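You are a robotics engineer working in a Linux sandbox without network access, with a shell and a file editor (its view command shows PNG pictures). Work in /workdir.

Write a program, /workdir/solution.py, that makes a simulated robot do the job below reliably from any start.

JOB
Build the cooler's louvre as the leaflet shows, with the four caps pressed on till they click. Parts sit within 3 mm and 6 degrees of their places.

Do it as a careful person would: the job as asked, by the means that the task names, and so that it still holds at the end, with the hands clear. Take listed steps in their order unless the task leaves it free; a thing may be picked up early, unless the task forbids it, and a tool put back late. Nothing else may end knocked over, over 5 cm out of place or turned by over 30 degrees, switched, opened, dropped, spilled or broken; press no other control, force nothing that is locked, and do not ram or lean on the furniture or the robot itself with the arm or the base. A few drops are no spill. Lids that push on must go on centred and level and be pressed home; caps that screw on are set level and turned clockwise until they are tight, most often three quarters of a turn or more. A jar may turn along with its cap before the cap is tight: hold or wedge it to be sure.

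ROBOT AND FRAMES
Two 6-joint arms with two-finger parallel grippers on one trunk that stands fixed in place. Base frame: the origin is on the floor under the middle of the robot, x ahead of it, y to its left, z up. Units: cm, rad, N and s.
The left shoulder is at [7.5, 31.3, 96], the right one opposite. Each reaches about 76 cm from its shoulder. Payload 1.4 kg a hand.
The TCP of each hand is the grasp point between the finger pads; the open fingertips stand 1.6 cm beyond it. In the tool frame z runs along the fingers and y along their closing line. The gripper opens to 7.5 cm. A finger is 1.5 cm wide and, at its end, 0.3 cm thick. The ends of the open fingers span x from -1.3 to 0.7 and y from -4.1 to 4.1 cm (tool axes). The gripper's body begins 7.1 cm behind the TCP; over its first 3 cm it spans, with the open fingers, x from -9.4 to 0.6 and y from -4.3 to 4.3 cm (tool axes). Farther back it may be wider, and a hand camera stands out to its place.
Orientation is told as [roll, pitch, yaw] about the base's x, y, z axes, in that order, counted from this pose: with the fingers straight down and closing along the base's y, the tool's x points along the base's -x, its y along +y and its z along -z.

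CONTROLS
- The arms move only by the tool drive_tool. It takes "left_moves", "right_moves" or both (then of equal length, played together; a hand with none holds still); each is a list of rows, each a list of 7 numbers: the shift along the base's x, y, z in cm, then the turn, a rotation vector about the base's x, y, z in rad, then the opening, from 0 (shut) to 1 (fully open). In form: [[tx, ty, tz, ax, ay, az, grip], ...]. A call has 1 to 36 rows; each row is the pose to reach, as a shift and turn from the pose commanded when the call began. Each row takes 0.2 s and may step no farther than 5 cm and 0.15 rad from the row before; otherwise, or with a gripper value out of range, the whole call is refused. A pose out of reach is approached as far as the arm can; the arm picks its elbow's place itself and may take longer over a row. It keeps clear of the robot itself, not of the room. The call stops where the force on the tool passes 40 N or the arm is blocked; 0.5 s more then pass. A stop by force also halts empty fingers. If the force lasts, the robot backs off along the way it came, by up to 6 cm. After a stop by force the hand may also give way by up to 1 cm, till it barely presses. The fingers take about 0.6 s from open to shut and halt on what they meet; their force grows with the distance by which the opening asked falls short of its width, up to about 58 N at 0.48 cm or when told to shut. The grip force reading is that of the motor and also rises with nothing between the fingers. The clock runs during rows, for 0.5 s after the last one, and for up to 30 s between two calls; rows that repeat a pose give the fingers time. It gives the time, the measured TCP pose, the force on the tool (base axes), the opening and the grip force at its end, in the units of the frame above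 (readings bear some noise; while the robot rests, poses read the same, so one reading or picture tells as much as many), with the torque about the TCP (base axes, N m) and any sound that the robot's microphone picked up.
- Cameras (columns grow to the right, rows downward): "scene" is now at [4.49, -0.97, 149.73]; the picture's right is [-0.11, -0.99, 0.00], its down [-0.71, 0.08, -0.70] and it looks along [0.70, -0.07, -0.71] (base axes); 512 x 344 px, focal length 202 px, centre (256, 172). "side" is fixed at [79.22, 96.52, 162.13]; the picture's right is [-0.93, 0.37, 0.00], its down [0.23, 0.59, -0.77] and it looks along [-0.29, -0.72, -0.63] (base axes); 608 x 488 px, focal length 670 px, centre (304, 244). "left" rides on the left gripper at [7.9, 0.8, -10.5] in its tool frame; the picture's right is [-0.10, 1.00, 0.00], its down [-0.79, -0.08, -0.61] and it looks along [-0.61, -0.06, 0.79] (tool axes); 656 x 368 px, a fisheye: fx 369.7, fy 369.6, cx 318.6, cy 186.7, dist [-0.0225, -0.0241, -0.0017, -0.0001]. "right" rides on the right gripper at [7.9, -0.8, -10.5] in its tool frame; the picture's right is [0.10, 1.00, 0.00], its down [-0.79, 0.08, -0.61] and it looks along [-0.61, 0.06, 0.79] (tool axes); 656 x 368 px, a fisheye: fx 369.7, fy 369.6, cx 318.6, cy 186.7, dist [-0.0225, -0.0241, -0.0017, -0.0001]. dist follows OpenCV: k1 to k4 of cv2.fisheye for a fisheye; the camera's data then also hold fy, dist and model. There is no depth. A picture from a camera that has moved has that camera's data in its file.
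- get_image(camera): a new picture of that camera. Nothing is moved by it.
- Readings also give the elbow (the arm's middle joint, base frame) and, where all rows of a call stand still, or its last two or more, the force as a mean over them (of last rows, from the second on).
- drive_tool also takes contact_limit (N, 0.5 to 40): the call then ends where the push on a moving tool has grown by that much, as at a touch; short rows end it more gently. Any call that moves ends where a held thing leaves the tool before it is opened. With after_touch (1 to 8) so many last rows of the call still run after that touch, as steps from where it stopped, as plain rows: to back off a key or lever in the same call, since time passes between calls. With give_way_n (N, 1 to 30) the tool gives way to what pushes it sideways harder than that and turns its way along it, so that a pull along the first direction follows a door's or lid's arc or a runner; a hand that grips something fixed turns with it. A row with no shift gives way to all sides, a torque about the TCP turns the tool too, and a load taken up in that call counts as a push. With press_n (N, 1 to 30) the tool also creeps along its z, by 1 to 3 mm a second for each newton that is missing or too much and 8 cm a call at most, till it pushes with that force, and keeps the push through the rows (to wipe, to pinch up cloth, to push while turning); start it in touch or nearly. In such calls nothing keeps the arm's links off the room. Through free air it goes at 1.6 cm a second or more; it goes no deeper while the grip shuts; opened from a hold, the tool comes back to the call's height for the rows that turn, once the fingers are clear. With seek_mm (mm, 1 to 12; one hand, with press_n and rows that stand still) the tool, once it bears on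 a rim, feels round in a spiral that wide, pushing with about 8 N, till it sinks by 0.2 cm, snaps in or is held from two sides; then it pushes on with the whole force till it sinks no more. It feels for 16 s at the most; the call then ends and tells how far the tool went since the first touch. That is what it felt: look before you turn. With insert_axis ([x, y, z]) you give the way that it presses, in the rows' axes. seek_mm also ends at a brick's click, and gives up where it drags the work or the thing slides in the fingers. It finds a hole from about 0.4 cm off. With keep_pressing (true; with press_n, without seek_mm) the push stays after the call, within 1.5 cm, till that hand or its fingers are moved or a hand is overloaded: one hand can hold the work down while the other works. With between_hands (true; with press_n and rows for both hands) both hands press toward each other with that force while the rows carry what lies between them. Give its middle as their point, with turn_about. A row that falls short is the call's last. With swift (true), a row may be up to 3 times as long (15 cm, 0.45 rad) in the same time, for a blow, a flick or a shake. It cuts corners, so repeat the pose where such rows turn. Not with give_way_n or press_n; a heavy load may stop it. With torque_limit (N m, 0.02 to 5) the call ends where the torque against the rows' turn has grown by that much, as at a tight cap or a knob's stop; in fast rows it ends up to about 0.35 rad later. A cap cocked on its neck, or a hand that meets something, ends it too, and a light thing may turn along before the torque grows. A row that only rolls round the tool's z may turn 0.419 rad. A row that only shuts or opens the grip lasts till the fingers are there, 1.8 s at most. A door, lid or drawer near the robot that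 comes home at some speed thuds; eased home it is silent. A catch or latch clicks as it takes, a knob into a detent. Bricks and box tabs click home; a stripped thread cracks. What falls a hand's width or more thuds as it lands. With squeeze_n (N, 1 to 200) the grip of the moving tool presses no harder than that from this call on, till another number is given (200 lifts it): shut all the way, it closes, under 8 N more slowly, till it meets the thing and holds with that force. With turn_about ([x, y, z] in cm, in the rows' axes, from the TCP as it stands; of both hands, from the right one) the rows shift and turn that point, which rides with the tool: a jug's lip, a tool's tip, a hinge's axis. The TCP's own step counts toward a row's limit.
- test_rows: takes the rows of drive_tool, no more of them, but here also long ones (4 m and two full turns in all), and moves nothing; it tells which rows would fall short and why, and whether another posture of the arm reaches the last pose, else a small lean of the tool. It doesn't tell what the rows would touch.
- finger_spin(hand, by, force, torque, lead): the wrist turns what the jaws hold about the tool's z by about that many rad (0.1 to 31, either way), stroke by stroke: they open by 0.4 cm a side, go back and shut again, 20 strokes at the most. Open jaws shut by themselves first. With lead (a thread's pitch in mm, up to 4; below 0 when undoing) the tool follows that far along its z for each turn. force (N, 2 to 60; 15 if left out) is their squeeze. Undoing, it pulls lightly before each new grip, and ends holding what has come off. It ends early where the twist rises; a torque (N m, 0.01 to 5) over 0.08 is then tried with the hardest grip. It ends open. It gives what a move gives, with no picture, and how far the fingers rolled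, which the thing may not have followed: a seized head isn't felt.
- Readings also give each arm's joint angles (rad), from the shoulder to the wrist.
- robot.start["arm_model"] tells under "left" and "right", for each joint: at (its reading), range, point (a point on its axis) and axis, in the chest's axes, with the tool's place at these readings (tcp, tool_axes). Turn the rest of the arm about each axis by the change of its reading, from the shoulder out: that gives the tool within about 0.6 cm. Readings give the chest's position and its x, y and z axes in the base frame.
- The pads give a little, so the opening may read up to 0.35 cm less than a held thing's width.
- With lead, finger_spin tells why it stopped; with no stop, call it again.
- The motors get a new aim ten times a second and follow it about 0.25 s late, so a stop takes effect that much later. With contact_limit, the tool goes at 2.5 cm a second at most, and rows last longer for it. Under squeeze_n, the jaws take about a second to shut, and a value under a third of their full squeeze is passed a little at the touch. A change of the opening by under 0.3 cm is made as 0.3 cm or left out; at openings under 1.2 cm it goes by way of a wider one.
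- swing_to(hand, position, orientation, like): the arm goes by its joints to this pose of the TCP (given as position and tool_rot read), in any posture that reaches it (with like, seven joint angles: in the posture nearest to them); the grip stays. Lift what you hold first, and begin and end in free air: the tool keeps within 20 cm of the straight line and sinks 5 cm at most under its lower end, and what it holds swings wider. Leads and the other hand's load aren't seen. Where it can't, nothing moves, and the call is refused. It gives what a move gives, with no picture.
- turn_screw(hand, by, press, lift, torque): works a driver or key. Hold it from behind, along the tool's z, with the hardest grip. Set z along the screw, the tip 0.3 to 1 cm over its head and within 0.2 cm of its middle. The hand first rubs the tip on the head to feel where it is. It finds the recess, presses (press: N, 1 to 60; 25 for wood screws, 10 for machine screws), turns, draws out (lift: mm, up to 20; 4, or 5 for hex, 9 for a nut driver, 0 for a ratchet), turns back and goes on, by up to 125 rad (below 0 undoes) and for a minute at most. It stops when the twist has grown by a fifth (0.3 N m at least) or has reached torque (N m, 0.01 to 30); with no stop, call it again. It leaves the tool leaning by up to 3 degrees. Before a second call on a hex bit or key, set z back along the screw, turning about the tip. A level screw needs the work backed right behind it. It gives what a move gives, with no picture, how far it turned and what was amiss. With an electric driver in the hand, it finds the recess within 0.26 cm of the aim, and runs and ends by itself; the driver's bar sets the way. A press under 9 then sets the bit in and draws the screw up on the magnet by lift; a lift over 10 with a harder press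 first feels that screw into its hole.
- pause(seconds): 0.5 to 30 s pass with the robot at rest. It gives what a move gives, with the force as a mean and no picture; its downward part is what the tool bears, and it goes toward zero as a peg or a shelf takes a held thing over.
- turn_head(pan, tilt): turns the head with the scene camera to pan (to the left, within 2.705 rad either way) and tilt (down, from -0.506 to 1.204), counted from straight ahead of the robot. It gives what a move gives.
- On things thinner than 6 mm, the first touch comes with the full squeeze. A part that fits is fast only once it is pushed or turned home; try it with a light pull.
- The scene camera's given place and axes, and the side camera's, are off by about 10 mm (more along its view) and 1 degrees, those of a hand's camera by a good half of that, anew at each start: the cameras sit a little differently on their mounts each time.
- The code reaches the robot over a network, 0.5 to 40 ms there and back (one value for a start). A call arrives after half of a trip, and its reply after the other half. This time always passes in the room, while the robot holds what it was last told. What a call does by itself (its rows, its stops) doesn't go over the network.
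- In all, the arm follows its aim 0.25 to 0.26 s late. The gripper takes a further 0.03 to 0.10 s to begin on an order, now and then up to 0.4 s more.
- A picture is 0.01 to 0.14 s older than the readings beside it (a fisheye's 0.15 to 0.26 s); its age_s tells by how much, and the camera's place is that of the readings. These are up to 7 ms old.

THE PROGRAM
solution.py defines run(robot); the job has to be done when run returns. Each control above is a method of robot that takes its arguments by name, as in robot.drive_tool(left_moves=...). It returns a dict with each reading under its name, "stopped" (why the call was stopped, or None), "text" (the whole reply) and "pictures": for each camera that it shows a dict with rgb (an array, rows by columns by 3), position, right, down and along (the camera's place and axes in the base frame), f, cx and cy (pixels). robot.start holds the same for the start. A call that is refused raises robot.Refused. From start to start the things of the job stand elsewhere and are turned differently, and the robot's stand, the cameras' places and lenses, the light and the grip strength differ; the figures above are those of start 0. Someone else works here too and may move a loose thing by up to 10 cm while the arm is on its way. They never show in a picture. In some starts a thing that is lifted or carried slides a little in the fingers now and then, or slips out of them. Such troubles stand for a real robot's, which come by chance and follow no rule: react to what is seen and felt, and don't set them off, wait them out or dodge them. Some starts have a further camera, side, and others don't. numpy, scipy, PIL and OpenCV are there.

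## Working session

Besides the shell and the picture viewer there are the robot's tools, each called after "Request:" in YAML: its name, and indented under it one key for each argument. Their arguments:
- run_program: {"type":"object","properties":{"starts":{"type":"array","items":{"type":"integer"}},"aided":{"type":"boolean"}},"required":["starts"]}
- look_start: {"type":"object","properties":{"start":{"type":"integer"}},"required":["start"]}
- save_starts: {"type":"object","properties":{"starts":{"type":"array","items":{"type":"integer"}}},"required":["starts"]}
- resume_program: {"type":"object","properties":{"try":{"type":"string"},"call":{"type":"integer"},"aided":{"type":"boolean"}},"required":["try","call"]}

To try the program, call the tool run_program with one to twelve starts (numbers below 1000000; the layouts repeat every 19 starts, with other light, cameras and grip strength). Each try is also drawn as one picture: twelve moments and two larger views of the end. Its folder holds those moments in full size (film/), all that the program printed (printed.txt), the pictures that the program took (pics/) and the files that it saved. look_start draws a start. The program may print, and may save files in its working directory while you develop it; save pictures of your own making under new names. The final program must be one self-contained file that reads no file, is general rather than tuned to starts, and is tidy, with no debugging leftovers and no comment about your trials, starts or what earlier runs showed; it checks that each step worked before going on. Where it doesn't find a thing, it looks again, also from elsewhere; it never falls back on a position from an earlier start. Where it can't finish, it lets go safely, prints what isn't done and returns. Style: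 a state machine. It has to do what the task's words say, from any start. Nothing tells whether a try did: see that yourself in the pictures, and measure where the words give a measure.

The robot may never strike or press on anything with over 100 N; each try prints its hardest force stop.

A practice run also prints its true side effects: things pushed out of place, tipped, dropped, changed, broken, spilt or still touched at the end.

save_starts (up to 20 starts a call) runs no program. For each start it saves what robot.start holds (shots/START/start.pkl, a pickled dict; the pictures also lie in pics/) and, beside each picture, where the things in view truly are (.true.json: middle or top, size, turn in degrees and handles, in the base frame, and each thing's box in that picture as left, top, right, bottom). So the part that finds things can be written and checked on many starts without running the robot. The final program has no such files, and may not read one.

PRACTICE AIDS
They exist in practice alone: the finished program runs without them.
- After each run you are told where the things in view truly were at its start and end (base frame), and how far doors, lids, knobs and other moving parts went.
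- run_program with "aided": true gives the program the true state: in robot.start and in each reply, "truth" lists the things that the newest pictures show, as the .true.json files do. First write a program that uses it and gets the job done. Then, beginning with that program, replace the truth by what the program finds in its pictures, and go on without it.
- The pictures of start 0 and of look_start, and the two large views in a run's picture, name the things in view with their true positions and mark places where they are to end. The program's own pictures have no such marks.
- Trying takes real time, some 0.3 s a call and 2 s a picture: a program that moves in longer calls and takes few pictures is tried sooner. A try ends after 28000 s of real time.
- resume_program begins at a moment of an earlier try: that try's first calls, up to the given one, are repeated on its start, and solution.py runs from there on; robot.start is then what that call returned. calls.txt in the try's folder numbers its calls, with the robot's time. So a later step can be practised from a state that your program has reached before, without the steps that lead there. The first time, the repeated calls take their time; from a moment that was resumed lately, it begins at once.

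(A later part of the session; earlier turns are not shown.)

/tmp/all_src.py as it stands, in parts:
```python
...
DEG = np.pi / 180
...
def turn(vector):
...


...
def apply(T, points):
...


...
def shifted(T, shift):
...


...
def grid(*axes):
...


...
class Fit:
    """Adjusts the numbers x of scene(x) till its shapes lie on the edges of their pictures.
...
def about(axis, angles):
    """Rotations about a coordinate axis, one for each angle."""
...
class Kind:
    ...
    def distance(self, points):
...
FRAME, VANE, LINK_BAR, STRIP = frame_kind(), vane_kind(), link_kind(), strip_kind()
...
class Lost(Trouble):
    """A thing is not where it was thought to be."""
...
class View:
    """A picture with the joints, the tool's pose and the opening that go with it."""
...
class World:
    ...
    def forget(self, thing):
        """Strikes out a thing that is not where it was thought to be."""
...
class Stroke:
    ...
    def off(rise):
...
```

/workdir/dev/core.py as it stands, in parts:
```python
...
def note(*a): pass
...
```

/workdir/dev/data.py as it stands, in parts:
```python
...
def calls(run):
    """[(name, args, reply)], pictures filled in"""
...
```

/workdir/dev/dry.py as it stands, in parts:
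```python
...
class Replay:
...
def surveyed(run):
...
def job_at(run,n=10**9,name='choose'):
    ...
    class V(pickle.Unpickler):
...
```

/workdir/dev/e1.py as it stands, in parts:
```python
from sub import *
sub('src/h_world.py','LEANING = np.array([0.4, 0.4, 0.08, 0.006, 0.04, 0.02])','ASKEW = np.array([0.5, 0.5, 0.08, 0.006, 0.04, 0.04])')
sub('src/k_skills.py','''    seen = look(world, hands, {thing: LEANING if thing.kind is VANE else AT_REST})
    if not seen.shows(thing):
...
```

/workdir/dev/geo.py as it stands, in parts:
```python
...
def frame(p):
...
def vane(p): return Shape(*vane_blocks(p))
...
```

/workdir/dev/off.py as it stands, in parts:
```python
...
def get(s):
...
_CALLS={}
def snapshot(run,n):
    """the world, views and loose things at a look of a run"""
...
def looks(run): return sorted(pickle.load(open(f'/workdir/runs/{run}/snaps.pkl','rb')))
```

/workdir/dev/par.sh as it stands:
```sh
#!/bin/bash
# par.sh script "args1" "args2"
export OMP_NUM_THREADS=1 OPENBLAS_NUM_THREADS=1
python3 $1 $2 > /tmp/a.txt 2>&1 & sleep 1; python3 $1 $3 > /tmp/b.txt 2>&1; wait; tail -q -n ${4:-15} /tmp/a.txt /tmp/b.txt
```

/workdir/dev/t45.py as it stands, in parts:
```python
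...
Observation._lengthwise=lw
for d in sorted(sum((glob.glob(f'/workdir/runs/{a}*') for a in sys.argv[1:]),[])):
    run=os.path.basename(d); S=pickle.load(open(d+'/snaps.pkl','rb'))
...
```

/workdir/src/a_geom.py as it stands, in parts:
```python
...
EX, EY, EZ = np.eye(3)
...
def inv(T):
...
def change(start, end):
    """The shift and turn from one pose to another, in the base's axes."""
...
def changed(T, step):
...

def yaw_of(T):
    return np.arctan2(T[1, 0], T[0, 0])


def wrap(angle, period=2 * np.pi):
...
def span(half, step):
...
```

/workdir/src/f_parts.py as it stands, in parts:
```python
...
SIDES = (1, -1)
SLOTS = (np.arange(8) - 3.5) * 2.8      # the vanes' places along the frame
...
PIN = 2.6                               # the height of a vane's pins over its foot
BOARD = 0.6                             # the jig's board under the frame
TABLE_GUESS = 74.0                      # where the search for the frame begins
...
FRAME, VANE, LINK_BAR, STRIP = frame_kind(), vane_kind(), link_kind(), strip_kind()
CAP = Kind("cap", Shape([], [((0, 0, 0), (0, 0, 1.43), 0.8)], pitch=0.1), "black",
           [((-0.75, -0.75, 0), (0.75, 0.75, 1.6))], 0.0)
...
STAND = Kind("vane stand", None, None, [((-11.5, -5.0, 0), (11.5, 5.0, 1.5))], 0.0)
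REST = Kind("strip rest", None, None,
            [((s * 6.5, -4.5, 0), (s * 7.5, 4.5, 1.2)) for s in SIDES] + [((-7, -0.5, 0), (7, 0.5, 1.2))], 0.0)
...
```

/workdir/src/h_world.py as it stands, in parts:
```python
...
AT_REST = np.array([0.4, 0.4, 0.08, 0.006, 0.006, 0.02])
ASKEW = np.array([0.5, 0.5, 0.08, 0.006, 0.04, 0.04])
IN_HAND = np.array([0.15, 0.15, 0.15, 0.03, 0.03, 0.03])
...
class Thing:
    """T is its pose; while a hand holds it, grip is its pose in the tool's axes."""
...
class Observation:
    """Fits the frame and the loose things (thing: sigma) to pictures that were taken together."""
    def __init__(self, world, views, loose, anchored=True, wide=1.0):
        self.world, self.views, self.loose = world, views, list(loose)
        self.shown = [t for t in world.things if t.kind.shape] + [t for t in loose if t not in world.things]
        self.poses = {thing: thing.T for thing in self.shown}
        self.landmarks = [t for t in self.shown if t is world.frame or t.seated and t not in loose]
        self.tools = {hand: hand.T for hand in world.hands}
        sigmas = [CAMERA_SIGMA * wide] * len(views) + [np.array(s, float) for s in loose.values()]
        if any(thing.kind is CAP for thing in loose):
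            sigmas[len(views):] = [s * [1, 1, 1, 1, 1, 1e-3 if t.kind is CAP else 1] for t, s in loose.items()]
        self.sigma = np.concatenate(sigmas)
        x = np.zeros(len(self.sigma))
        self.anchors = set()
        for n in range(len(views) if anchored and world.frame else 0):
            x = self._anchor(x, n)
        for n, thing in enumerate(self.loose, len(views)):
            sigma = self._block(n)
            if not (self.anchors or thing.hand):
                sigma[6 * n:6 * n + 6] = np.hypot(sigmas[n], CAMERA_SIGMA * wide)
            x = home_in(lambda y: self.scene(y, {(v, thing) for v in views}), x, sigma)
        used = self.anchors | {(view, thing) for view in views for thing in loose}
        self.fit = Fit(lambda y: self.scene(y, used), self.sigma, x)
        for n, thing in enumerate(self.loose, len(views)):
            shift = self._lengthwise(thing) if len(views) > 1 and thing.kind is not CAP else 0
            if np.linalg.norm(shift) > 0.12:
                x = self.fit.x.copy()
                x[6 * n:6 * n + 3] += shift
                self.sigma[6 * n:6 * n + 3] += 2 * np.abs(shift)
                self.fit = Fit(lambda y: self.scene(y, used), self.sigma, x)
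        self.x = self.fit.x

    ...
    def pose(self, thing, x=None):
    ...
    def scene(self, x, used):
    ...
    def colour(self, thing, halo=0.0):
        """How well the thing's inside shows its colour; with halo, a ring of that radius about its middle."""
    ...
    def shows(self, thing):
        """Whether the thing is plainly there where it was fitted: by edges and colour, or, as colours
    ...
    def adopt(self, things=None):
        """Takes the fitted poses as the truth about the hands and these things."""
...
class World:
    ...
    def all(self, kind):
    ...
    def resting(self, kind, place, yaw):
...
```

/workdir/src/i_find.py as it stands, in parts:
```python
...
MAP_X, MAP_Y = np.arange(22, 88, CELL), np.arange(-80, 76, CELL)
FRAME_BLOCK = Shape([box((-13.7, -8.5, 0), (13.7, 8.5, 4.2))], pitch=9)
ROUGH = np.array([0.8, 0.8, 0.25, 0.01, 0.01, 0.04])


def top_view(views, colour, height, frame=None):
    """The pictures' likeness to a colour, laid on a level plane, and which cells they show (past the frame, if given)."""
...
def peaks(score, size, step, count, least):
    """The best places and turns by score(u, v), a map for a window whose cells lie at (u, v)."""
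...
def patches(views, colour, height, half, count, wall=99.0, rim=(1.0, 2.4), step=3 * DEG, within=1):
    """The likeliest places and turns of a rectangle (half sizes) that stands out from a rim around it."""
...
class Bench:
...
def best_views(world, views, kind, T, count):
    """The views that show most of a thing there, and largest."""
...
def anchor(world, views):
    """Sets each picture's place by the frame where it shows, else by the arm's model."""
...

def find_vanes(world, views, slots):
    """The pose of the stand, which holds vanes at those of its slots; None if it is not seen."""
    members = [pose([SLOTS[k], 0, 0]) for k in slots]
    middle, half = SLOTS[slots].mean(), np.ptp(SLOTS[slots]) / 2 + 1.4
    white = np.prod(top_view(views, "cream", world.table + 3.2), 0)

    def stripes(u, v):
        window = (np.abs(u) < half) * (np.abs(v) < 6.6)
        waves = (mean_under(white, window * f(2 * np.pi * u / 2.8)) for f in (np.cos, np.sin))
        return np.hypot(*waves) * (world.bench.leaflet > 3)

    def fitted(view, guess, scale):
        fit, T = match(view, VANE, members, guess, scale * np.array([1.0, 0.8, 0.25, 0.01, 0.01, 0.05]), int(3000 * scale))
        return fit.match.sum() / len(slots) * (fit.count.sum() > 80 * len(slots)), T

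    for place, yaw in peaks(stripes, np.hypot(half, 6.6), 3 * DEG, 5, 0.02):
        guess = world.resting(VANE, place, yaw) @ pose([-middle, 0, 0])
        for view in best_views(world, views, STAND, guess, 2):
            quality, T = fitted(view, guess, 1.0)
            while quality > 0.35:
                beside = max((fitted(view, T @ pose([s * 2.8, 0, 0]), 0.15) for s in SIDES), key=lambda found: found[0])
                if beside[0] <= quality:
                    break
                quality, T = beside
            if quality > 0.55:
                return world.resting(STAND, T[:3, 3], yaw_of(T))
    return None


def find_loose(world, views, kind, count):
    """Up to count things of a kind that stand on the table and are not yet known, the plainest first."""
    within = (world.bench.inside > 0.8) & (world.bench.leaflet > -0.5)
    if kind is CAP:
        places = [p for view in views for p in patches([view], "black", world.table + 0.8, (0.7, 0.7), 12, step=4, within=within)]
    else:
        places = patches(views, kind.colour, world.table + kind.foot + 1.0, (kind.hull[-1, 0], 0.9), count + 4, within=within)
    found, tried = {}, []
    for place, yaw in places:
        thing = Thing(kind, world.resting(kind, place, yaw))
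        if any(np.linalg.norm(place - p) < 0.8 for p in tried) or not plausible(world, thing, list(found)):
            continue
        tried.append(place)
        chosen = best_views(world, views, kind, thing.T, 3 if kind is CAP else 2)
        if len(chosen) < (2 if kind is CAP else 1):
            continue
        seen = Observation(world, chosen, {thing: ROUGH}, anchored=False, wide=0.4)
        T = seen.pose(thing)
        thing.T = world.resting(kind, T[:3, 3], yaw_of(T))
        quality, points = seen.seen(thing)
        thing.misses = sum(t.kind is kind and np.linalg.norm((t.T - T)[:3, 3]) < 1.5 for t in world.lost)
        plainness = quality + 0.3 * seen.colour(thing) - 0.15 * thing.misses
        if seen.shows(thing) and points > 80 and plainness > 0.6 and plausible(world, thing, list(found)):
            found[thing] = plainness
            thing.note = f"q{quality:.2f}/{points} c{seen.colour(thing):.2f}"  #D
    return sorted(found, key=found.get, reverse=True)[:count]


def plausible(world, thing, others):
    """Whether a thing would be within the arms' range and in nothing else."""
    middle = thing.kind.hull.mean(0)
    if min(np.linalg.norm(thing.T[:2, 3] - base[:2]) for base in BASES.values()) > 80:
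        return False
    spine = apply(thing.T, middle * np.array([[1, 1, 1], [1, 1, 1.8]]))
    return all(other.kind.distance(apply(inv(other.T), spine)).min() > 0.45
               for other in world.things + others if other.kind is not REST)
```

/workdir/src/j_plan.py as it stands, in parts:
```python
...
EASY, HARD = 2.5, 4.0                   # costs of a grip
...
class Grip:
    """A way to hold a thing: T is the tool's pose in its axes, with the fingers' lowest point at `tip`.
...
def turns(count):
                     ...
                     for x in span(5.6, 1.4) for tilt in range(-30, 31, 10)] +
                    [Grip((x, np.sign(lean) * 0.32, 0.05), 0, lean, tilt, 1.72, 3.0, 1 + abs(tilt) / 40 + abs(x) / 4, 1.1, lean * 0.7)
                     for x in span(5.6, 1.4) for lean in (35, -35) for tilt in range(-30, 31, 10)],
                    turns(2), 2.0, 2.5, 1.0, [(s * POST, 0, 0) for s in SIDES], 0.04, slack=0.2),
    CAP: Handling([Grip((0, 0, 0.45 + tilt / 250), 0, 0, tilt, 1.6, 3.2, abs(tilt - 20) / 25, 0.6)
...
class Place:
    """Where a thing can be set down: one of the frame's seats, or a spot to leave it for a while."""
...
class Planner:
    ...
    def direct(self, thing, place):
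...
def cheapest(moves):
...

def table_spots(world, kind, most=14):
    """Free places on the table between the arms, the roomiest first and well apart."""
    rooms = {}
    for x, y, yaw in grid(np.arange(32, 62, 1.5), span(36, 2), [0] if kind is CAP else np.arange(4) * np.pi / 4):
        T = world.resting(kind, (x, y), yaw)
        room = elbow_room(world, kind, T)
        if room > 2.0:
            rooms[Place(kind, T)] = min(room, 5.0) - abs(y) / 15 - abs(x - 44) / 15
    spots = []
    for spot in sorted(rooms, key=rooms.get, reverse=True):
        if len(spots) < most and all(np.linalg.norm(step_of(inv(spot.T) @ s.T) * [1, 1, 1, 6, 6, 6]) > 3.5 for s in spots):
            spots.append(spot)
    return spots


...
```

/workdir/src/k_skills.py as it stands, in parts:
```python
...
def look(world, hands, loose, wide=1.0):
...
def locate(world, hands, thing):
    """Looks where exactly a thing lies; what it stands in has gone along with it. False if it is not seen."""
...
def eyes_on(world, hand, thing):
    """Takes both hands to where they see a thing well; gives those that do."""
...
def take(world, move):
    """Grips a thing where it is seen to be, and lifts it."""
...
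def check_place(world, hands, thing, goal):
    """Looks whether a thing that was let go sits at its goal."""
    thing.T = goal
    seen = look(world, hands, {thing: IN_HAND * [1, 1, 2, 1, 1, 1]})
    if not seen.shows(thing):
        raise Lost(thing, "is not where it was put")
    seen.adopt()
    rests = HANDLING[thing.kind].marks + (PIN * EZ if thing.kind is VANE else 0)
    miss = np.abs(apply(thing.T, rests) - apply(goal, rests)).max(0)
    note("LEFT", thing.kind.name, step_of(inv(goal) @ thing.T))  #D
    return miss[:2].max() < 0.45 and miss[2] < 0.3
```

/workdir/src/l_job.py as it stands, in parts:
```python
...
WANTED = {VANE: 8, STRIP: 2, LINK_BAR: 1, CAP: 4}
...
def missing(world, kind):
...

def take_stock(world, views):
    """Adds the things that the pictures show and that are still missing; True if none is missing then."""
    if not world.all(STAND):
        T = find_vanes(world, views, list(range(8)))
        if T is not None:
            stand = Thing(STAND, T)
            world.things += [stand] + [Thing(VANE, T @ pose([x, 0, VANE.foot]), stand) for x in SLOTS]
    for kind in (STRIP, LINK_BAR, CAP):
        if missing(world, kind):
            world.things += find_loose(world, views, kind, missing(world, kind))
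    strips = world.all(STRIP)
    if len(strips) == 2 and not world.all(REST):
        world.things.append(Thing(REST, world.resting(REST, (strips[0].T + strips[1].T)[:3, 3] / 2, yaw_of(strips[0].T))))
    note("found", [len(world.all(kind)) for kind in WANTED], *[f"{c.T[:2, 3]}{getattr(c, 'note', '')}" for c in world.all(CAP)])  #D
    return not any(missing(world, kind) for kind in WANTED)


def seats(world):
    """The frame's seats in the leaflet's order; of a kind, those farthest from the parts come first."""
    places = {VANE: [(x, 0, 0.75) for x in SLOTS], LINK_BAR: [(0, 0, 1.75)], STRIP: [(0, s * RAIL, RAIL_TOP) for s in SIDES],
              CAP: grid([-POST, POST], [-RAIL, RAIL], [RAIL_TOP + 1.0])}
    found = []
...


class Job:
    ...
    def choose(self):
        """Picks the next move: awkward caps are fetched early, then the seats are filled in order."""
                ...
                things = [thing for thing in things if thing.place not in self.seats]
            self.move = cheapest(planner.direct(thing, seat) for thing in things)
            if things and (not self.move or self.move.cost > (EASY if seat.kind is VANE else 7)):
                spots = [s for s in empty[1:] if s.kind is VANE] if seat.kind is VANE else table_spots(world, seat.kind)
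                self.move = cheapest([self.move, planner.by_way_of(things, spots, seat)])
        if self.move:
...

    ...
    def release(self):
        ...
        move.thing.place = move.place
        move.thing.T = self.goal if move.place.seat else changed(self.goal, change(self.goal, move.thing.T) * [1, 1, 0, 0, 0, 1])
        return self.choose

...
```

```bash
cd /workdir/dev; cat > /tmp/e.py <<'E'
from sub import *
sub('src/h_world.py','''                x = self.fit.x.copy()
                x[6 * n:6 * n + 3] += shift
                self.sigma[6 * n:6 * n + 3] += 2 * np.abs(shift)
                self.fit = Fit(lambda y: self.scene(y, used), self.sigma, x)
''','''                first, quality, x = self.fit, self.seen(thing)[0], self.fit.x.copy()
                x[6 * n:6 * n + 3] += shift
                self.sigma[6 * n:6 * n + 3] += 2 * np.abs(shift)
                self.fit = Fit(lambda y: self.scene(y, used), self.sigma, x)
                if self.seen(thing)[0] < quality:
                    self.fit = first
''')
sub('src/h_world.py','ASKEW = np.array([0.5, 0.5, 0.08, 0.006, 0.04, 0.04])','ASKEW = np.array([0.5, 0.5, 0.2, 0.015, 0.04, 0.04])')
sub('src/a_geom.py','''def yaw_of(T):''','''def slid(T, toward):
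    """T, moved as near to another pose as sliding on a level plane can bring it."""
    return changed(T, change(T, toward) * [1, 1, 0, 0, 0, 1])


def yaw_of(T):''')
sub('src/l_job.py','changed(self.goal, change(self.goal, move.thing.T) * [1, 1, 0, 0, 0, 1])','slid(self.goal, move.thing.T)')
sub('src/j_plan.py','''[Grip((x, np.sign(lean) * 0.32, 0.05), 0, lean, tilt, 1.72, 3.0, 1 + abs(tilt) / 40 + abs(x) / 4, 1.1, lean * 0.7)
                     for x in span(5.6, 1.4) for lean in (35, -35) for tilt in range(-30, 31, 10)],
                    turns(2), 2.0,''','''[Grip((x, s * 0.41, -0.09), 0, s * 35, tilt, 1.72, 2.7, 0.8 + abs(tilt) / 30 + abs(x) / 4, 1.2, s * 27, 0.15)
                     for x in span(5.6, 1.4) for s in SIDES for tilt in range(-30, 31, 10)],
                    np.vstack([turns(2), turns(2) @ pose(EZ, about(0, np.pi))]), 2.0,''')
sub('src/f_parts.py','''BOARD = 0.6 ''','''HANG = 0.75                             # the height of a seated vane's foot in the frame
BOARD = 0.6 ''')
sub('src/l_job.py','(x, 0, 0.75) for x in SLOTS','(x, 0, HANG) for x in SLOTS')
cut('src/i_find.py','def find_vanes','    white = np.prod(top_view(views, "cream"','''def find_stand(world, views, slots, heading):
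    """The pose of the stand, turned about like heading, by the vanes at those places along it; None if it is not seen."""
    members = [pose(x * EX) for x in slots]
    middle, half = np.mean(slots), np.ptp(slots) / 2 + 1.4
''')
sub('src/i_find.py','guess = world.resting(VANE, place, yaw) @ pose([-middle, 0, 0])','guess = world.resting(VANE, place, heading + wrap(yaw - heading, np.pi)) @ pose(-middle * EX)')
cut('src/i_find.py','def find_loose','def plausible','''def guesses(world, views, kind):
    """Poses at which a missing thing of a kind may lie."""
    within = (world.bench.inside > 0.8) & (world.bench.leaflet > -0.5)
    if kind is VANE:
        racks = [stand.T @ pose(VANE.foot * EZ) for stand in world.all(STAND)] + [world.frame.T @ pose(HANG * EZ)]
        return [rack @ pose(x * EX) for rack in racks for x in SLOTS]
    if kind is CAP:
        places = [p for view in views for p in patches([view], "black", world.table + 0.8, (0.7, 0.7), 12, step=4, within=within)]
    else:
        places = patches(views, kind.colour, world.table + kind.foot + 1.0, (kind.hull[-1, 0], 0.9), 6, within=within)
    fallen = FALLEN_STRIP if kind is STRIP and any(thing.kind is STRIP for thing in world.lost) else []
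    return [world.resting(kind, place, yaw) @ way for place, yaw in places for way in [np.eye(4)] + fallen]


def find_loose(world, views, kind, count):
    """Up to count things of a kind that are not yet known, the plainest first."""
    found, tried = {}, []
    for guess in guesses(world, views, kind):
        thing = Thing(kind, guess)
        if any(np.linalg.norm(guess - T) < 0.8 for T in tried) or not plausible(world, thing):
            continue
        tried.append(guess)
        chosen = best_views(world, views, kind, guess, 3 if kind is CAP else 2)
        if len(chosen) < (2 if kind is CAP else 1):
            continue
        seen = Observation(world, chosen, {thing: ASKEW if kind is VANE else ROUGH}, anchored=False, wide=0.4)
        thing.T = slid(guess, seen.pose(thing))
        quality, points = seen.seen(thing)
        thing.misses = sum(t.kind is kind and np.linalg.norm((t.T - thing.T)[:3, 3]) < 1.5 for t in world.lost)
        plainness = quality + 0.3 * seen.colour(thing) - 0.15 * thing.misses
        note("  try", kind.name, guess[:3, 3], guess[2, 2], seen.pose(thing)[:3, 3], quality, points, plainness) if world.lost else 0  #D
        if seen.shows(thing) and points > 80 and plainness > 0.6:
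            found[thing] = plainness
            tried.append(thing.T)
            thing.note = f"q{quality:.2f}/{points} c{seen.colour(thing):.2f}"  #D
    kept = []
    for thing in sorted(found, key=found.get, reverse=True):
        kept += [thing] * plausible(world, thing, kept)
    return kept[:count]


''')
sub('src/i_find.py','def plausible(world, thing, others):','def plausible(world, thing, others=()):')
sub('src/i_find.py','for other in world.things + others if','for other in (*world.things, *others) if')
sub('src/i_find.py','''ROUGH = np.array([0.8, 0.8, 0.25, 0.01, 0.01, 0.04])
''','''ROUGH = np.array([0.8, 0.8, 0.25, 0.01, 0.01, 0.04])
FALLEN_STRIP = [pose(-STRIP.foot * EZ), pose((0, 0.5, 0.7), about(0, np.pi / 2))]      # off its rest, or on its side
''')
cut('src/l_job.py','def take_stock','    strips = world.all(STRIP)','''def take_stock(world, views):
    """Adds the things that the pictures show and that are still missing; True if none is missing then."""
    old = world.all(STAND)
    standing = [thing for thing in world.things + world.lost if thing.place in old]
    if missing(world, VANE) and (not old or set(standing) & set(world.lost)):
        slots = [(inv(vane.place.T) @ vane.T)[0, 3] for vane in standing] or SLOTS
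        T = find_stand(world, views, slots, yaw_of(old[0].T) if old else 0.0)
        if T is not None:
            stand = Thing(STAND, T)
            world.things = [thing for thing in world.things if thing not in old + standing]
            world.things += [stand] + [Thing(VANE, T @ pose([x, 0, VANE.foot]), stand) for x in slots]
    for kind in WANTED:
        if missing(world, kind) and (kind is not VANE or world.lost):
            world.things += find_loose(world, views, kind, missing(world, kind))
''')
sub('src/l_job.py','''            self.move = cheapest(planner.direct(thing, seat) for thing in things)
            if things and (not self.move or self.move.cost > (EASY if seat.kind is VANE else 7)):
                spots = [s for s in empty[1:] if s.kind is VANE] if seat.kind is VANE else table_spots(world, seat.kind)
''','''            things = [thing for thing in things if np.linalg.norm((thing.T - seat.T)[:3, 3]) < 2.2] or things
            self.move = cheapest(planner.direct(thing, seat) for thing in things)
            if things and (not self.move or self.move.cost > (EASY if seat.kind is VANE else 7)):
                spots = {VANE: empty[1:], STRIP: rest_spots(world)}.get(seat.kind) or table_spots(world, seat.kind)
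                spots = [spot for spot in spots if spot.kind is seat.kind and plausible(world, spot)]
''')
sub('src/j_plan.py','''def table_spots(''','''def rest_spots(world):
    return [Place(STRIP, rest.T @ pose([0, s * 2.7, STRIP.foot])) for rest in world.all(REST) for s in SIDES]


def table_spots(''')
sub('src/k_skills.py','''    seen = look(world, hands, {thing: IN_HAND * [1, 1, 2, 1, 1, 1]})
    if not seen.shows(thing):
        raise Lost(thing, "is not where it was put")
    seen.adopt()
''','''    seen = look(world, hands, {thing: IN_HAND * [1, 1, 2, 1, 1, 1]})
    if seen.shows(thing):
        seen.adopt()
    elif not locate(world, eyes_on(world, hands[0], thing), thing):
        raise Lost(thing, "is not where it was put")
''')
E
python3 - < /tmp/e.py; cat data.py | head -40; cat > t46.py <<'E'
"""replays a search:  run:call"""
from dry import *
import core
core.note=lambda *a: print(*[f'{x:.2f}' if isinstance(x,(float,np.floating)) else x for x in a]) if a[0]!='found' else print(a[:2])
for a in sys.argv[1:]:
    run,n,m=a.split(':'); n=int(n); J=job_at(run,n); W=J.world; H=dict(zip(('left','right'),W.hands)); L=calls('/workdir/runs/'+run); V=[]
    for name,kw,r in L[n+1:int(m)+1]:
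        if name=='drive_tool':
            for side,h in H.items():
                if side+'_moves' in kw: h.take(r)
        if name=='get_image': V.append(View(H[kw['camera']],r['pictures'][kw['camera']]))
    print(a,len(V),[(t.kind.name,t.T[:3,3]) for t in W.lost],W.all(STAND)[0].T[:3,3]); before=list(W.things); t0=time.time()
    anchor(W,V); take_stock(W,V)
    print('NEW',[(t.kind.name,t.T[:3,3].round(1),t.T[2,2].round(1)) for t in W.things if t not in before],time.time()-t0)
    J.searches=len(W.lost); print(J.choose().__name__)
E
python3 t46.py 025_start89:167:185 025_start89:436:454 025_start140:439:457
```

```text
import pickle,glob,json,cv2,numpy as np
def load(run):
    L=[e for e in pickle.load(open(f'{run}/log.pkl','rb')) if e[0]=='pic']
    F=[f for f in sorted(glob.glob(f'{run}/pics/*.png')) if not f.split('/')[-1].startswith('000')]
    out=[]
    for e,f in zip(L,F):
        p=dict(e[5]['pictures'][e[1]]); p['rgb']=cv2.imread(f)[...,::-1].copy()
        out.append(dict(side=e[1],pic=p,read=e[6],truth=e[5].get('truth'),file=f,cmd=(e[2],e[3],e[4])))
    return out
def survey(s): return glob.glob(f'/workdir/runs/00[56]_start{s}')[0]
def truth(s):
    th={}
    for f in sorted(glob.glob(f'/workdir/shots/{s}/pics/*.true.json')):
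        for t in json.load(open(f))['things']: th[(t['name'],tuple(t['centre']))]=t
    for e in pickle.load(open(f'{survey(s)}/log.pkl','rb')):
        for t in e[5].get('truth') or []: th[(t['name'],tuple(t['centre']))]=t
    names={}
    for (n,c),t in th.items(): names.setdefault(n,[]).append(t)
    return names
def calls(run):
    """[(name, args, reply)], pictures filled in"""
    L=pickle.load(open(f'{run}/log.pkl','rb'))
    F=[f for f in sorted(glob.glob(f'{run}/pics/*.png')) if not f.split('/')[-1].startswith('000')]
    k=0
    for name,kw,r in L:
        for c,p in r.get('pictures',{}).items():
            f=f'{run}/pics/000_{c}.png' if name=='start' else F[k]
            k+=name!='start'
            p['rgb']=cv2.imread(f)[...,::-1].copy(); p['file']=f
    return L
025_start89:167:185 8 [('vane', array([56.465, 28.047, 85.221]))] [55.519 35.752 72.96 ]
  try vane [55.677 34.361 73.56 ] 1.00 [54.515 34.427 73.455] 0.78 475 1.04
  try vane [55.36  37.144 73.56 ] 1.00 [54.713 38.774 73.751] 0.85 769 1.13
  try vane [54.234 15.146 74.31 ] 1.00 [53.895 17.584 74.216] 0.40 360 0.63
  try vane [54.378 12.35  74.31 ] 1.00 [53.935 12.138 74.437] 0.16 437 0.20
  try vane [54.523  9.554 74.31 ] 1.00 [52.636  9.85  74.281] 0.14 516 0.22
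  try vane [54.668  6.757 74.31 ] 1.00 [52.561  6.868 74.102] 0.15 534 0.21
  try vane [54.812  3.961 74.31 ] 1.00 [52.67   4.205 74.047] 0.13 602 0.19
  try vane [54.957  1.165 74.31 ] 1.00 [55.016 -1.575 74.071] 0.24 580 0.31
  try vane [55.101 -1.631 74.31 ] 1.00 [55.119 -4.021 74.331] 0.56 339 0.74
('found', [8, 2, 1, 4])
NEW [('vane', array([54.7, 38.8, 73.6]), np.float64(1.0))] 4.097683906555176
MOVE vane left 0.96 lean 0 tilt 35.00 [55.993 31.579] [55.101 -1.631] True
take
025_start89:436:454 8 [('vane', array([56.465, 28.047, 85.221]))] [55.408 35.682 72.96 ]
  try vane [56.515 25.945 73.56 ] 1.00 [57.177 24.498 73.488] 0.49 536 0.49
  try vane [56.199 28.727 73.56 ] 1.00 [56.475 28.785 73.686] 0.28 533 0.31
  try vane [55.882 31.509 73.56 ] 1.00 [54.433 33.853 73.546] 0.81 456 1.11
  try vane [55.566 34.291 73.56 ] 1.00 [54.641 34.548 73.439] 0.81 431 1.11
  try vane [55.25  37.074 73.56 ] 1.00 [54.805 35.488 73.277] 0.82 498 1.12
  try vane [54.934 39.856 73.56 ] 1.00 [54.983 39.748 73.547] 0.30 530 0.31
  try vane [54.617 42.638 73.56 ] 1.00 [54.573 42.401 73.494] 0.26 498 0.26
  try vane [54.301 45.42  73.56 ] 1.00 [55.352 46.03  73.738] 0.25 686 0.25
  try vane [54.234 15.146 74.31 ] 1.00 [54.105 12.698 74.467] 0.49 399 0.59
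('found', [8, 2, 1, 4])
NEW [('vane', array([54.8, 35.5, 73.6]), np.float64(1.0))] 5.716973781585693
MOVE vane left 0.64 lean 0 tilt 20.00 [54.805 35.488] [54.234 15.146] True
take
025_start140:439:457 8 [('keeper strip', array([ 45.765, -36.258,  77.03 ]))] [54.414 29.485 73.001]
  try keeper strip [ 46.4   -36.     74.201] 1.00 [ 46.709 -35.679  74.419] 0.44 1322 0.74
  try keeper strip [ 46.4   -36.     73.001] 1.00 [ 47.105 -35.654  73.448] 0.56 1320 0.86
  try keeper strip [ 45.924 -36.155  74.901] 0.00 [ 45.956 -35.847  74.974] 0.97 1300 1.27
  try keeper strip [ 79.2   -18.     74.201] 1.00 [ 79.445 -15.674  74.434] 0.33 1287 0.40
  try keeper strip [ 79.2   -18.     73.001] 1.00 [ 81.161 -17.354  73.278] 0.31 1279 0.39
  try keeper strip [ 78.701 -17.974  74.901] 0.00 [ 79.021 -14.837  75.451] 0.34 1377 0.48
  try keeper strip [77.6   -2.4   74.201] 1.00 [77.132 -3.55  74.265] 0.32 1329 0.36
  try keeper strip [77.6   -2.4   73.001] 1.00 [78.146 -3.003 73.265] 0.31 1331 0.35
  try keeper strip [77.117 -2.529 74.901] 0.00 [76.891 -3.763 74.747] 0.33 1388 0.38
  try keeper strip [78.    -5.2   74.201] 1.00 [77.23  -4.329 74.336] 0.33 1331 0.37
  try keeper strip [78.    -5.2   73.001] 1.00 [78.921 -4.38  73.003] 0.35 1326 0.38
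  try keeper strip [77.517 -5.329 74.901] 0.00 [77.153 -4.036 74.529] 0.34 1388 0.38
('found', [8, 2, 1, 4])
NEW [('keeper strip', array([ 46. , -35.8,  74.9]), np.float64(0.0))] 8.125818490982056
MOVE keeper strip right 5.00 lean 35 tilt -0.00 [ 51.    -34.853] [62.486 -3.55 ] True
take
```

```bash
cd /workdir/dev; cat > /tmp/e.py <<'E'
from sub import *
sub('src/i_find.py','''        if seen.shows(thing) and points > 80 and plainness > 0.6:''','''        astray = kind is VANE and abs((inv(guess) @ thing.T)[0, 3]) > 0.8
        if seen.shows(thing) and points > 80 and plainness > 0.6 and not astray:''')
E
python3 - < /tmp/e.py; python3 t46.py 025_start89:167:185 025_start89:436:454 025_start111:126:144 025_start111:203:221 025_start111:321:339 025_start140:598:616 | grep -v "try "
```

```text
025_start89:167:185 8 [('vane', array([56.465, 28.047, 85.221]))] [55.519 35.752 72.96 ]
('found', [8, 2, 1, 4])
NEW [('vane', array([54.5, 34.4, 73.6]), np.float64(1.0))] 4.159292221069336
MOVE vane left 0.96 lean 0 tilt 35.00 [54.515 34.427] [55.101 -1.631] True
take
025_start89:436:454 8 [('vane', array([56.465, 28.047, 85.221]))] [55.408 35.682 72.96 ]
('found', [8, 2, 1, 4])
NEW [('vane', array([54.6, 34.5, 73.6]), np.float64(1.0))] 5.665847063064575
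MOVE vane left 0.64 lean 0 tilt 20.00 [54.641 34.548] [54.234 15.146] True
take
025_start111:126:144 8 [('vane', array([51.219, 28.333, 75.25 ]))] [51.701 29.648 74.65 ]
('found', [8, 2, 1, 4])
NEW [('vane stand', array([50.8, 29.8, 74.6]), np.float64(1.0)), ('vane', array([51.3, 31.2, 75.2]), np.float64(1.0)), ('vane', array([52.2, 33.8, 75.2]), np.float64(1.0)), ('vane', array([53.2, 36.4, 75.2]), np.float64(1.0)), ('vane', array([54.1, 39. , 75.2]), np.float64(1.0)), ('vane', array([50.3, 28.5, 75.2]), np.float64(1.0))] 3.521716356277466
MOVE vane left 1.21 lean 0 tilt 40.00 [50.295 28.521] [56.333 -5.431] True
take
025_start111:203:221 8 [('vane', array([51.219, 28.333, 75.25 ])), ('vane', array([52.612, 34.392, 75.25 ]))] [51.166 30.449 74.65 ]
('found', [8, 2, 1, 4])
NEW [('vane stand', array([51.8, 30.5, 74.6]), np.float64(1.0)), ('vane', array([54.3, 37.1, 75.2]), np.float64(1.0)), ('vane', array([55.3, 39.7, 75.2]), np.float64(1.0)), ('vane', array([51.2, 28.7, 75.2]), np.float64(1.0)), ('vane', array([53.3, 34.5, 75.2]), np.float64(1.0))] 3.7223169803619385
MOVE vane left 0.98 lean 0 tilt 35.00 [51.153 28.696] [56.351 -2.631] True
take
025_start111:321:339 8 [('vane', array([51.219, 28.333, 75.25 ])), ('vane', array([52.612, 34.392, 75.25 ]))] [51.709 30.529 74.65 ]
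('found', [8, 2, 1, 4])
NEW [('vane stand', array([57.9, -2.5, 74.6]), np.float64(1.0)), ('vane', array([57.8, -4.7, 75.2]), np.float64(1.0)), ('vane', array([58.1,  1.4, 75.2]), np.float64(1.0))] 4.287534475326538
No vane that a hand can bring to its seat was found.
finish
025_start140:598:616 8 [('keeper strip', array([ 45.765, -36.258,  77.03 ])), ('keeper strip', array([ 46.701, -35.607,  74.201])), ('keeper strip', array([ 46.718, -35.651,  74.201]))] [54.414 29.485 73.001]
('found', [8, 2, 1, 4])
NEW [('keeper strip', array([ 45.9, -35.9,  74.9]), np.float64(0.0))] 8.137837886810303
MOVE keeper strip right 4.14 lean -35 tilt -0.00 [ 45.95 -35.86] [47.53  -2.414] True
take
```

```bash
cd /workdir/dev; cat > /tmp/e.py <<'E'
from sub import *
cut('src/l_job.py','def take_stock','    strips = world.all(STRIP)','''def place_stand(world, views):
    """Finds the stand with its vanes: at the start, or when the last thing lost was one of them."""
    old = world.all(STAND)
    standing = [thing for thing in world.things + world.lost[-1:] if thing.place in old]
    if not old or world.lost[-1] in standing:
        slots = [(inv(vane.place.T) @ vane.T)[0, 3] for vane in standing] or SLOTS
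        T = find_stand(world, views, slots, yaw_of(old[0].T) if old else 0.0)
        if T is not None:
            stand = Thing(STAND, T)
            world.things = [thing for thing in world.things if thing not in old + standing]
            world.things += [stand] + [Thing(VANE, T @ pose([x, 0, VANE.foot]), stand) for x in slots]


def take_stock(world, views):
    """Adds the things that the pictures show and that are still missing; True if none is missing then."""
    for kind in WANTED:
        if missing(world, kind) and (kind is not VANE or world.all(STAND)):
            world.things += find_loose(world, views, kind, missing(world, kind))
        if missing(world, kind) and kind is VANE:
            place_stand(world, views)
''')
sub('src/i_find.py','''        for view in best_views(world, views, STAND, guess, 2):
''','''        if FRAME.distance(apply(inv(world.frame.T), guess[None, :3, 3]))[0] < 3:
            continue
        for view in best_views(world, views, STAND, guess, 2):
''')
E
python3 - < /tmp/e.py; python3 t46.py 025_start111:126:144 025_start111:203:221 025_start111:321:339 | grep -v "try "
cat > t47.py <<'E'
"""a moved stand, by shifting the belief"""
from dry import *
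import core
rng=np.random.default_rng(1)
for a in sys.argv[1:]:
  for rep in range(3):
    run,n,m=a.split(':'); n=int(n); J=job_at(run,n); W=J.world; H=dict(zip(('left','right'),W.hands)); L=calls('/workdir/runs/'+run); V=[]
    for name,kw,r in L[n+1:int(m)+1]:
        if name=='drive_tool':
            for side,h in H.items():
                if side+'_moves' in kw: h.take(r)
        if name=='get_image': V.append(View(H[kw['camera']],r['pictures'][kw['camera']]))
    anchor(W,V); take_stock(W,V); S=W.all(STAND)[0]; true=[t.T[:2,3].round(1) for t in W.all(VANE) if not t.seated]; T0=S.T
    d=turn(EZ*rng.uniform(0,6.3))[0]*rng.uniform(3,10)
    for t in [S]+[t for t in W.all(VANE) if not t.seated]:
        t.T=shifted(t.T,d); t.place=S if t is not S else None
    W.forget(t); take_stock(W,V)
    print(a,d[:2].round(1),len(true),'stand off',(W.all(STAND)[0].T-T0)[:2,3].round(1),[min(np.linalg.norm(t.T[:2,3]-p) for p in true).round(1).item() for t in W.all(VANE) if not t.seated],flush=True)
E
./par.sh t47.py "025_start111:126:144 025_start111:321:339" "025_start89:436:454 025_start89:167:185"
```

```text
025_start111:126:144 8 [('vane', array([51.219, 28.333, 75.25 ]))] [51.701 29.648 74.65 ]
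('found', [8, 2, 1, 4])
NEW [('vane', array([51.1, 28.4, 75.2]), np.float64(1.0))] 4.3585731983184814
MOVE vane left 1.20 lean 0 tilt 40.00 [51.079 28.433] [56.333 -5.431] True
take
025_start111:203:221 8 [('vane', array([51.219, 28.333, 75.25 ])), ('vane', array([52.612, 34.392, 75.25 ]))] [51.166 30.449 74.65 ]
('found', [8, 2, 1, 4])
NEW [('vane', array([51.1, 28.7, 75.2]), np.float64(1.0)), ('vane', array([53.2, 34.5, 75.2]), np.float64(1.0))] 4.569461345672607
MOVE vane left 0.98 lean 0 tilt 35.00 [51.052 28.732] [56.351 -2.631] True
take
025_start111:321:339 8 [('vane', array([51.219, 28.333, 75.25 ])), ('vane', array([52.612, 34.392, 75.25 ]))] [51.709 30.529 74.65 ]
('found', [8, 2, 1, 4])
NEW [('vane', array([51.2, 29. , 75.2]), np.float64(1.0)), ('vane', array([53.2, 34.4, 75.2]), np.float64(1.0))] 5.381011009216309
MOVE vane left 0.53 lean 0 tilt 25.00 [51.219 29.027] [56.386  2.969] True
take
025_start111:126:144 [-9.6  0.8] 5 stand off [-0.   0.4] [0.4, 0.4, 0.4, 0.5, 0.4]
025_start111:126:144 [ 5.9 -7.6] 5 stand off [0.  0.7] [0.6, 0.7, 0.7, 0.7, 0.7]
025_start111:126:144 [-2.3 -5.5] 5 stand off [-1.   0.2] [1.0, 1.0, 1.0, 1.1, 0.9]
025_start111:321:339 [2.8 5.1] 2 stand off [2.8 5.1] [0.9, 0.2]
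025_start111:321:339 [-3.  1.] 2 stand off [-3.  1.] [3.2, 0.5]
025_start111:321:339 [0.2 6.8] 2 stand off [  6.4 -63.5] [62.4, 62.3]
025_start89:436:454 [-9.6  0.8] 1 stand off [-9.6  0.8] []
025_start89:436:454 [ 5.9 -7.6] 1 stand off [ 5.9 -7.6] []
025_start89:436:454 [-2.3 -5.5] 1 stand off [-2.3 -5.5] [0.6]
025_start89:167:185 [2.8 5.1] 7 stand off [2.8 5.1] [3.5, 3.9, 4.9, 3.5, 3.9, 5.9, 1.4]
025_start89:167:185 [-3.  1.] 7 stand off [-0.2  0. ] [0.2, 0.2, 0.2, 0.2, 0.2, 0.2, 1.0]
025_start89:167:185 [0.2 6.8] 7 stand off [0.2 6.8] [1.5, 2.4, 2.0, 1.5, 4.0, 6.8, 0.6]
```

```bash
cd /workdir/dev; cat > /tmp/e.py <<'E'
from sub import *
cut('src/l_job.py','def place_stand','    strips = world.all(STRIP)','''def place_stand(world, views):
    """Finds the stand with its vanes: at the start, or when one of them is lost because it has been moved."""
    old = world.all(STAND)
    standing = [thing for thing in world.things + world.lost[-1:] if thing.place in old]
    if not old or world.lost[-1] in standing:
        slots = [(inv(vane.place.T) @ vane.T)[0, 3] for vane in standing] or SLOTS
        T = find_stand(world, views, slots, *old)
        if T is not None and all(np.linalg.norm((stand.T - T)[:3, 3]) > 1.2 for stand in old):
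            stand = Thing(STAND, T)
            world.things = [thing for thing in world.things if thing not in old + standing]
            world.things += [stand] + [Thing(VANE, T @ pose([x, 0, VANE.foot]), stand) for x in slots]


def take_stock(world, views):
    """Adds the things that the pictures show and that are still missing; True if none is missing then."""
    if missing(world, VANE):
        place_stand(world, views)
    for kind in WANTED:
        if missing(world, kind) and (kind is not VANE or world.lost):
            world.things += find_loose(world, views, kind, missing(world, kind))
''')
sub('src/i_find.py','''def find_stand(world, views, slots, heading):
    """The pose of the stand, turned about like heading, by the vanes at those places along it; None if it is not seen."""''','''def find_stand(world, views, slots, old=None):
    """The pose of the stand, near the old one if given, by the vanes at those places along it; None if it is not seen."""''')
sub('src/i_find.py','''    white = np.prod(top_view(views, "cream", world.table + 3.2), 0)
''','''    white = np.prod(top_view(views, "cream", world.table + 3.2), 0)
    cells, heading = grid(MAP_X, MAP_Y, [world.table]), yaw_of(old.T) if old else 0.0
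    within = (world.bench.leaflet.ravel() > 3) & (FRAME.distance(apply(inv(world.frame.T), cells)) > 3)
    if old:
        within &= np.linalg.norm(cells - apply(old.T, middle * EX), axis=1) < 13
''')
sub('src/i_find.py','return np.hypot(*waves) * (world.bench.leaflet > 3)','return np.hypot(*waves) * within.reshape(white.shape)')
sub('src/i_find.py','''        if FRAME.distance(apply(inv(world.frame.T), guess[None, :3, 3]))[0] < 3:
            continue
''','')
E
python3 - < /tmp/e.py; ./par.sh t47.py "025_start111:126:144 025_start111:321:339" "025_start89:436:454 025_start89:167:185"
```

```text
025_start111:126:144 [-9.6  0.8] 5 stand off [-0.   0.4] [0.4, 0.4, 0.4, 0.5, 0.4]
025_start111:126:144 [ 5.9 -7.6] 5 stand off [0.  0.7] [0.6, 0.7, 0.7, 0.7, 0.7]
025_start111:126:144 [-2.3 -5.5] 5 stand off [-1.   0.2] [1.0, 1.0, 1.0, 1.1, 0.9]
025_start111:321:339 [2.8 5.1] 2 stand off [-0.1 -0.1] [0.2, 0.1]
025_start111:321:339 [-3.  1.] 2 stand off [-23.9   4.8] [21.3, 15.3]
025_start111:321:339 [0.2 6.8] 2 stand off [-0.1 -0.1] [0.2, 0.1]
025_start89:436:454 [-9.6  0.8] 1 stand off [-1.  -0.2] [0.1]
025_start89:436:454 [ 5.9 -7.6] 1 stand off [-1.  -0.2] [0.1]
025_start89:436:454 [-2.3 -5.5] 1 stand off [-1.  -0.2] [0.1]
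025_start89:167:185 [2.8 5.1] 7 stand off [-0.2  0. ] [0.2, 0.2, 0.2, 0.2, 0.2, 0.2, 1.0]
025_start89:167:185 [-3.  1.] 7 stand off [-0.2  0. ] [0.2, 0.2, 0.2, 0.2, 0.2, 0.2, 1.0]
025_start89:167:185 [0.2 6.8] 7 stand off [-0.2  0. ] [0.2, 0.2, 0.2, 0.2, 0.2, 0.2, 1.0]
```

```bash
cd /workdir/dev; cat > /tmp/e.py <<'E'
from sub import *
cut('src/i_find.py','    for place, yaw in peaks(stripes','def guesses','''    best, found = 0.55, None
    for place, yaw in peaks(stripes, np.hypot(half, 6.6), 3 * DEG, 5, 0.02):
        guess = world.resting(VANE, place, heading + wrap(yaw - heading, np.pi)) @ pose(-middle * EX)
        for view in best_views(world, views, STAND, guess, 2):
            quality, T = fitted(view, guess, 1.0)
            while quality > 0.35:
                beside = max((fitted(view, T @ pose(s * 2.8 * EX), 0.15) for s in SIDES), key=lambda pair: pair[0])
                if beside[0] <= quality:
                    break
                quality, T = beside
            note("  stand", T[:2, 3], quality)  #D
            if quality > best:
                best, found = quality + 0.05, world.resting(STAND, T[:3, 3], yaw_of(T))
    return found


''')
E
python3 - < /tmp/e.py; sed -i 's/^rng=/core.note=lambda *a: print(*a) if "stand" in a[0] else 0\nrng=/' t47.py; python3 t47.py 025_start111:126:144 025_start111:321:339 | tail -32 | cut -c1-100
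```

```text
  stand [25.901 29.739] 0.6003566086292267
  stand [30.464 29.294] 0.27605175226926804
  stand [48.001 19.85 ] 0.42697152495384216
  stand [45.996 20.848] 0.42523694038391113
  stand [25.965 28.607] 0.6029268801212311
  stand [30.183 28.512] 0.3081512972712517
  stand [51.206 25.165] 0.6902973651885986
  stand [49.69  24.874] 0.8924556374549866
  stand [49.759 24.83 ] 0.9380707740783691
  stand [49.708 24.936] 0.8971624672412872
025_start111:321:339 [-3.  1.] 2 stand off [-0.1 -0.1] [0.1, 0.1]
  stand [49.8   24.942] 0.9238864183425903
  stand [49.751 24.949] 0.8426090478897095
  stand [51.97  31.198] 0.8128533959388733
  stand [52.053 31.324] 0.9256759881973267
  stand [52.005 31.223] 0.8115186095237732
  stand [52.035 31.233] 0.9185567498207092
  stand [52.653 30.157] 0.3440587520599365
  stand [52.558 30.569] 0.4291020631790161
  stand [53.764 24.285] 0.39127469062805176
  stand [49.854 24.975] 0.926618218421936
  stand [47.88  19.883] 0.4152626246213913
  stand [45.385 20.987] 0.39037662744522095
  stand [49.748 24.803] 0.9386687576770782
  stand [49.69  24.874] 0.8924556374549866
  stand [49.759 24.83 ] 0.9380707740783691
  stand [49.708 24.936] 0.8971624672412872
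  stand [50.646 25.741] 0.7333764433860779
  stand [49.695 24.88 ] 0.8923891484737396
  stand [49.684 24.855] 0.8925776481628418
  stand [49.743 24.785] 0.9376958608627319
025_start111:321:339 [0.2 6.8] 2 stand off [-0.1 -0.1] [0.2, 0.1]
```

```bash
cd /workdir/dev; cat > t48.py <<'E'
"""replays surveys and compares"""
from dry import *
import glob,os,off
for d in sorted(sum((glob.glob(f'/workdir/runs/{a}*') for a in sys.argv[1:]),[])):
    run=os.path.basename(d); t0=time.time()
    try: W=surveyed(run)
    except Exception as e: print(run,repr(e)); continue
    O,_,_=snapshot(run,looks(run)[0]); off._CALLS.clear()
    print(run,[len(W.all(k)) for k in WANTED],[max(min(np.linalg.norm((t.T-o.T)[:3,3]) for t in W.all(k)) for o in O.all(k)).round(1).item() for k in WANTED],round(time.time()-t0),flush=True)
E
timeout 570 ./par.sh t48.py "024 022_start9" "025 023_start11"
```

```text
022_start95 [8, 2, 1, 4] [0.1, 0.0, 0.0, 0.0] 26
022_start96 [8, 2, 1, 4] [0.0, 0.0, 0.0, 0.1] 27
022_start97 [8, 2, 1, 4] [0.0, 0.0, 0.0, 0.0] 25
022_start99 [8, 2, 1, 4] [0.2, 0.0, 0.0, 0.1] 26
024_start103 [8, 2, 1, 4] [0.0, 0.0, 0.0, 0.0] 25
024_start104 [8, 2, 1, 4] [0.1, 0.0, 0.0, 0.0] 27
024_start114 [8, 2, 1, 4] [0.0, 0.0, 0.0, 0.0] 28
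024_start115 [8, 2, 1, 4] [0.0, 0.0, 0.0, 0.0] 31
024_start124 [8, 2, 1, 4] [0.1, 0.0, 0.0, 0.0] 32
024_start131 [8, 2, 1, 4] [0.1, 0.0, 0.0, 0.0] 27
024_start138 [8, 2, 1, 4] [0.2, 0.0, 0.0, 0.1] 29
023_start112 [8, 2, 1, 4] [0.1, 0.0, 0.0, 0.0] 24
023_start113 [8, 2, 1, 4] [0.0, 0.0, 0.0, 0.0] 25
023_start119 [8, 2, 1, 4] [0.2, 0.0, 0.0, 0.0] 29
025_start107 [8, 2, 1, 4] [0.0, 0.0, 0.0, 0.0] 24
025_start109 [8, 2, 1, 4] [0.0, 0.0, 0.0, 0.0] 28
025_start110 [8, 2, 1, 4] [0.0, 0.0, 0.0, 0.0] 26
025_start111 [8, 2, 1, 4] [0.0, 0.0, 0.0, 0.0] 25
025_start116 [8, 2, 1, 4] [0.0, 0.0, 0.0, 0.0] 26
025_start117 [8, 2, 1, 4] [0.0, 0.0, 0.0, 0.0] 26
025_start140 [8, 2, 1, 4] [0.0, 0.0, 0.0, 0.0] 34
025_start89 [8, 2, 1, 4] [0.0, 0.0, 0.0, 0.0] 24
```

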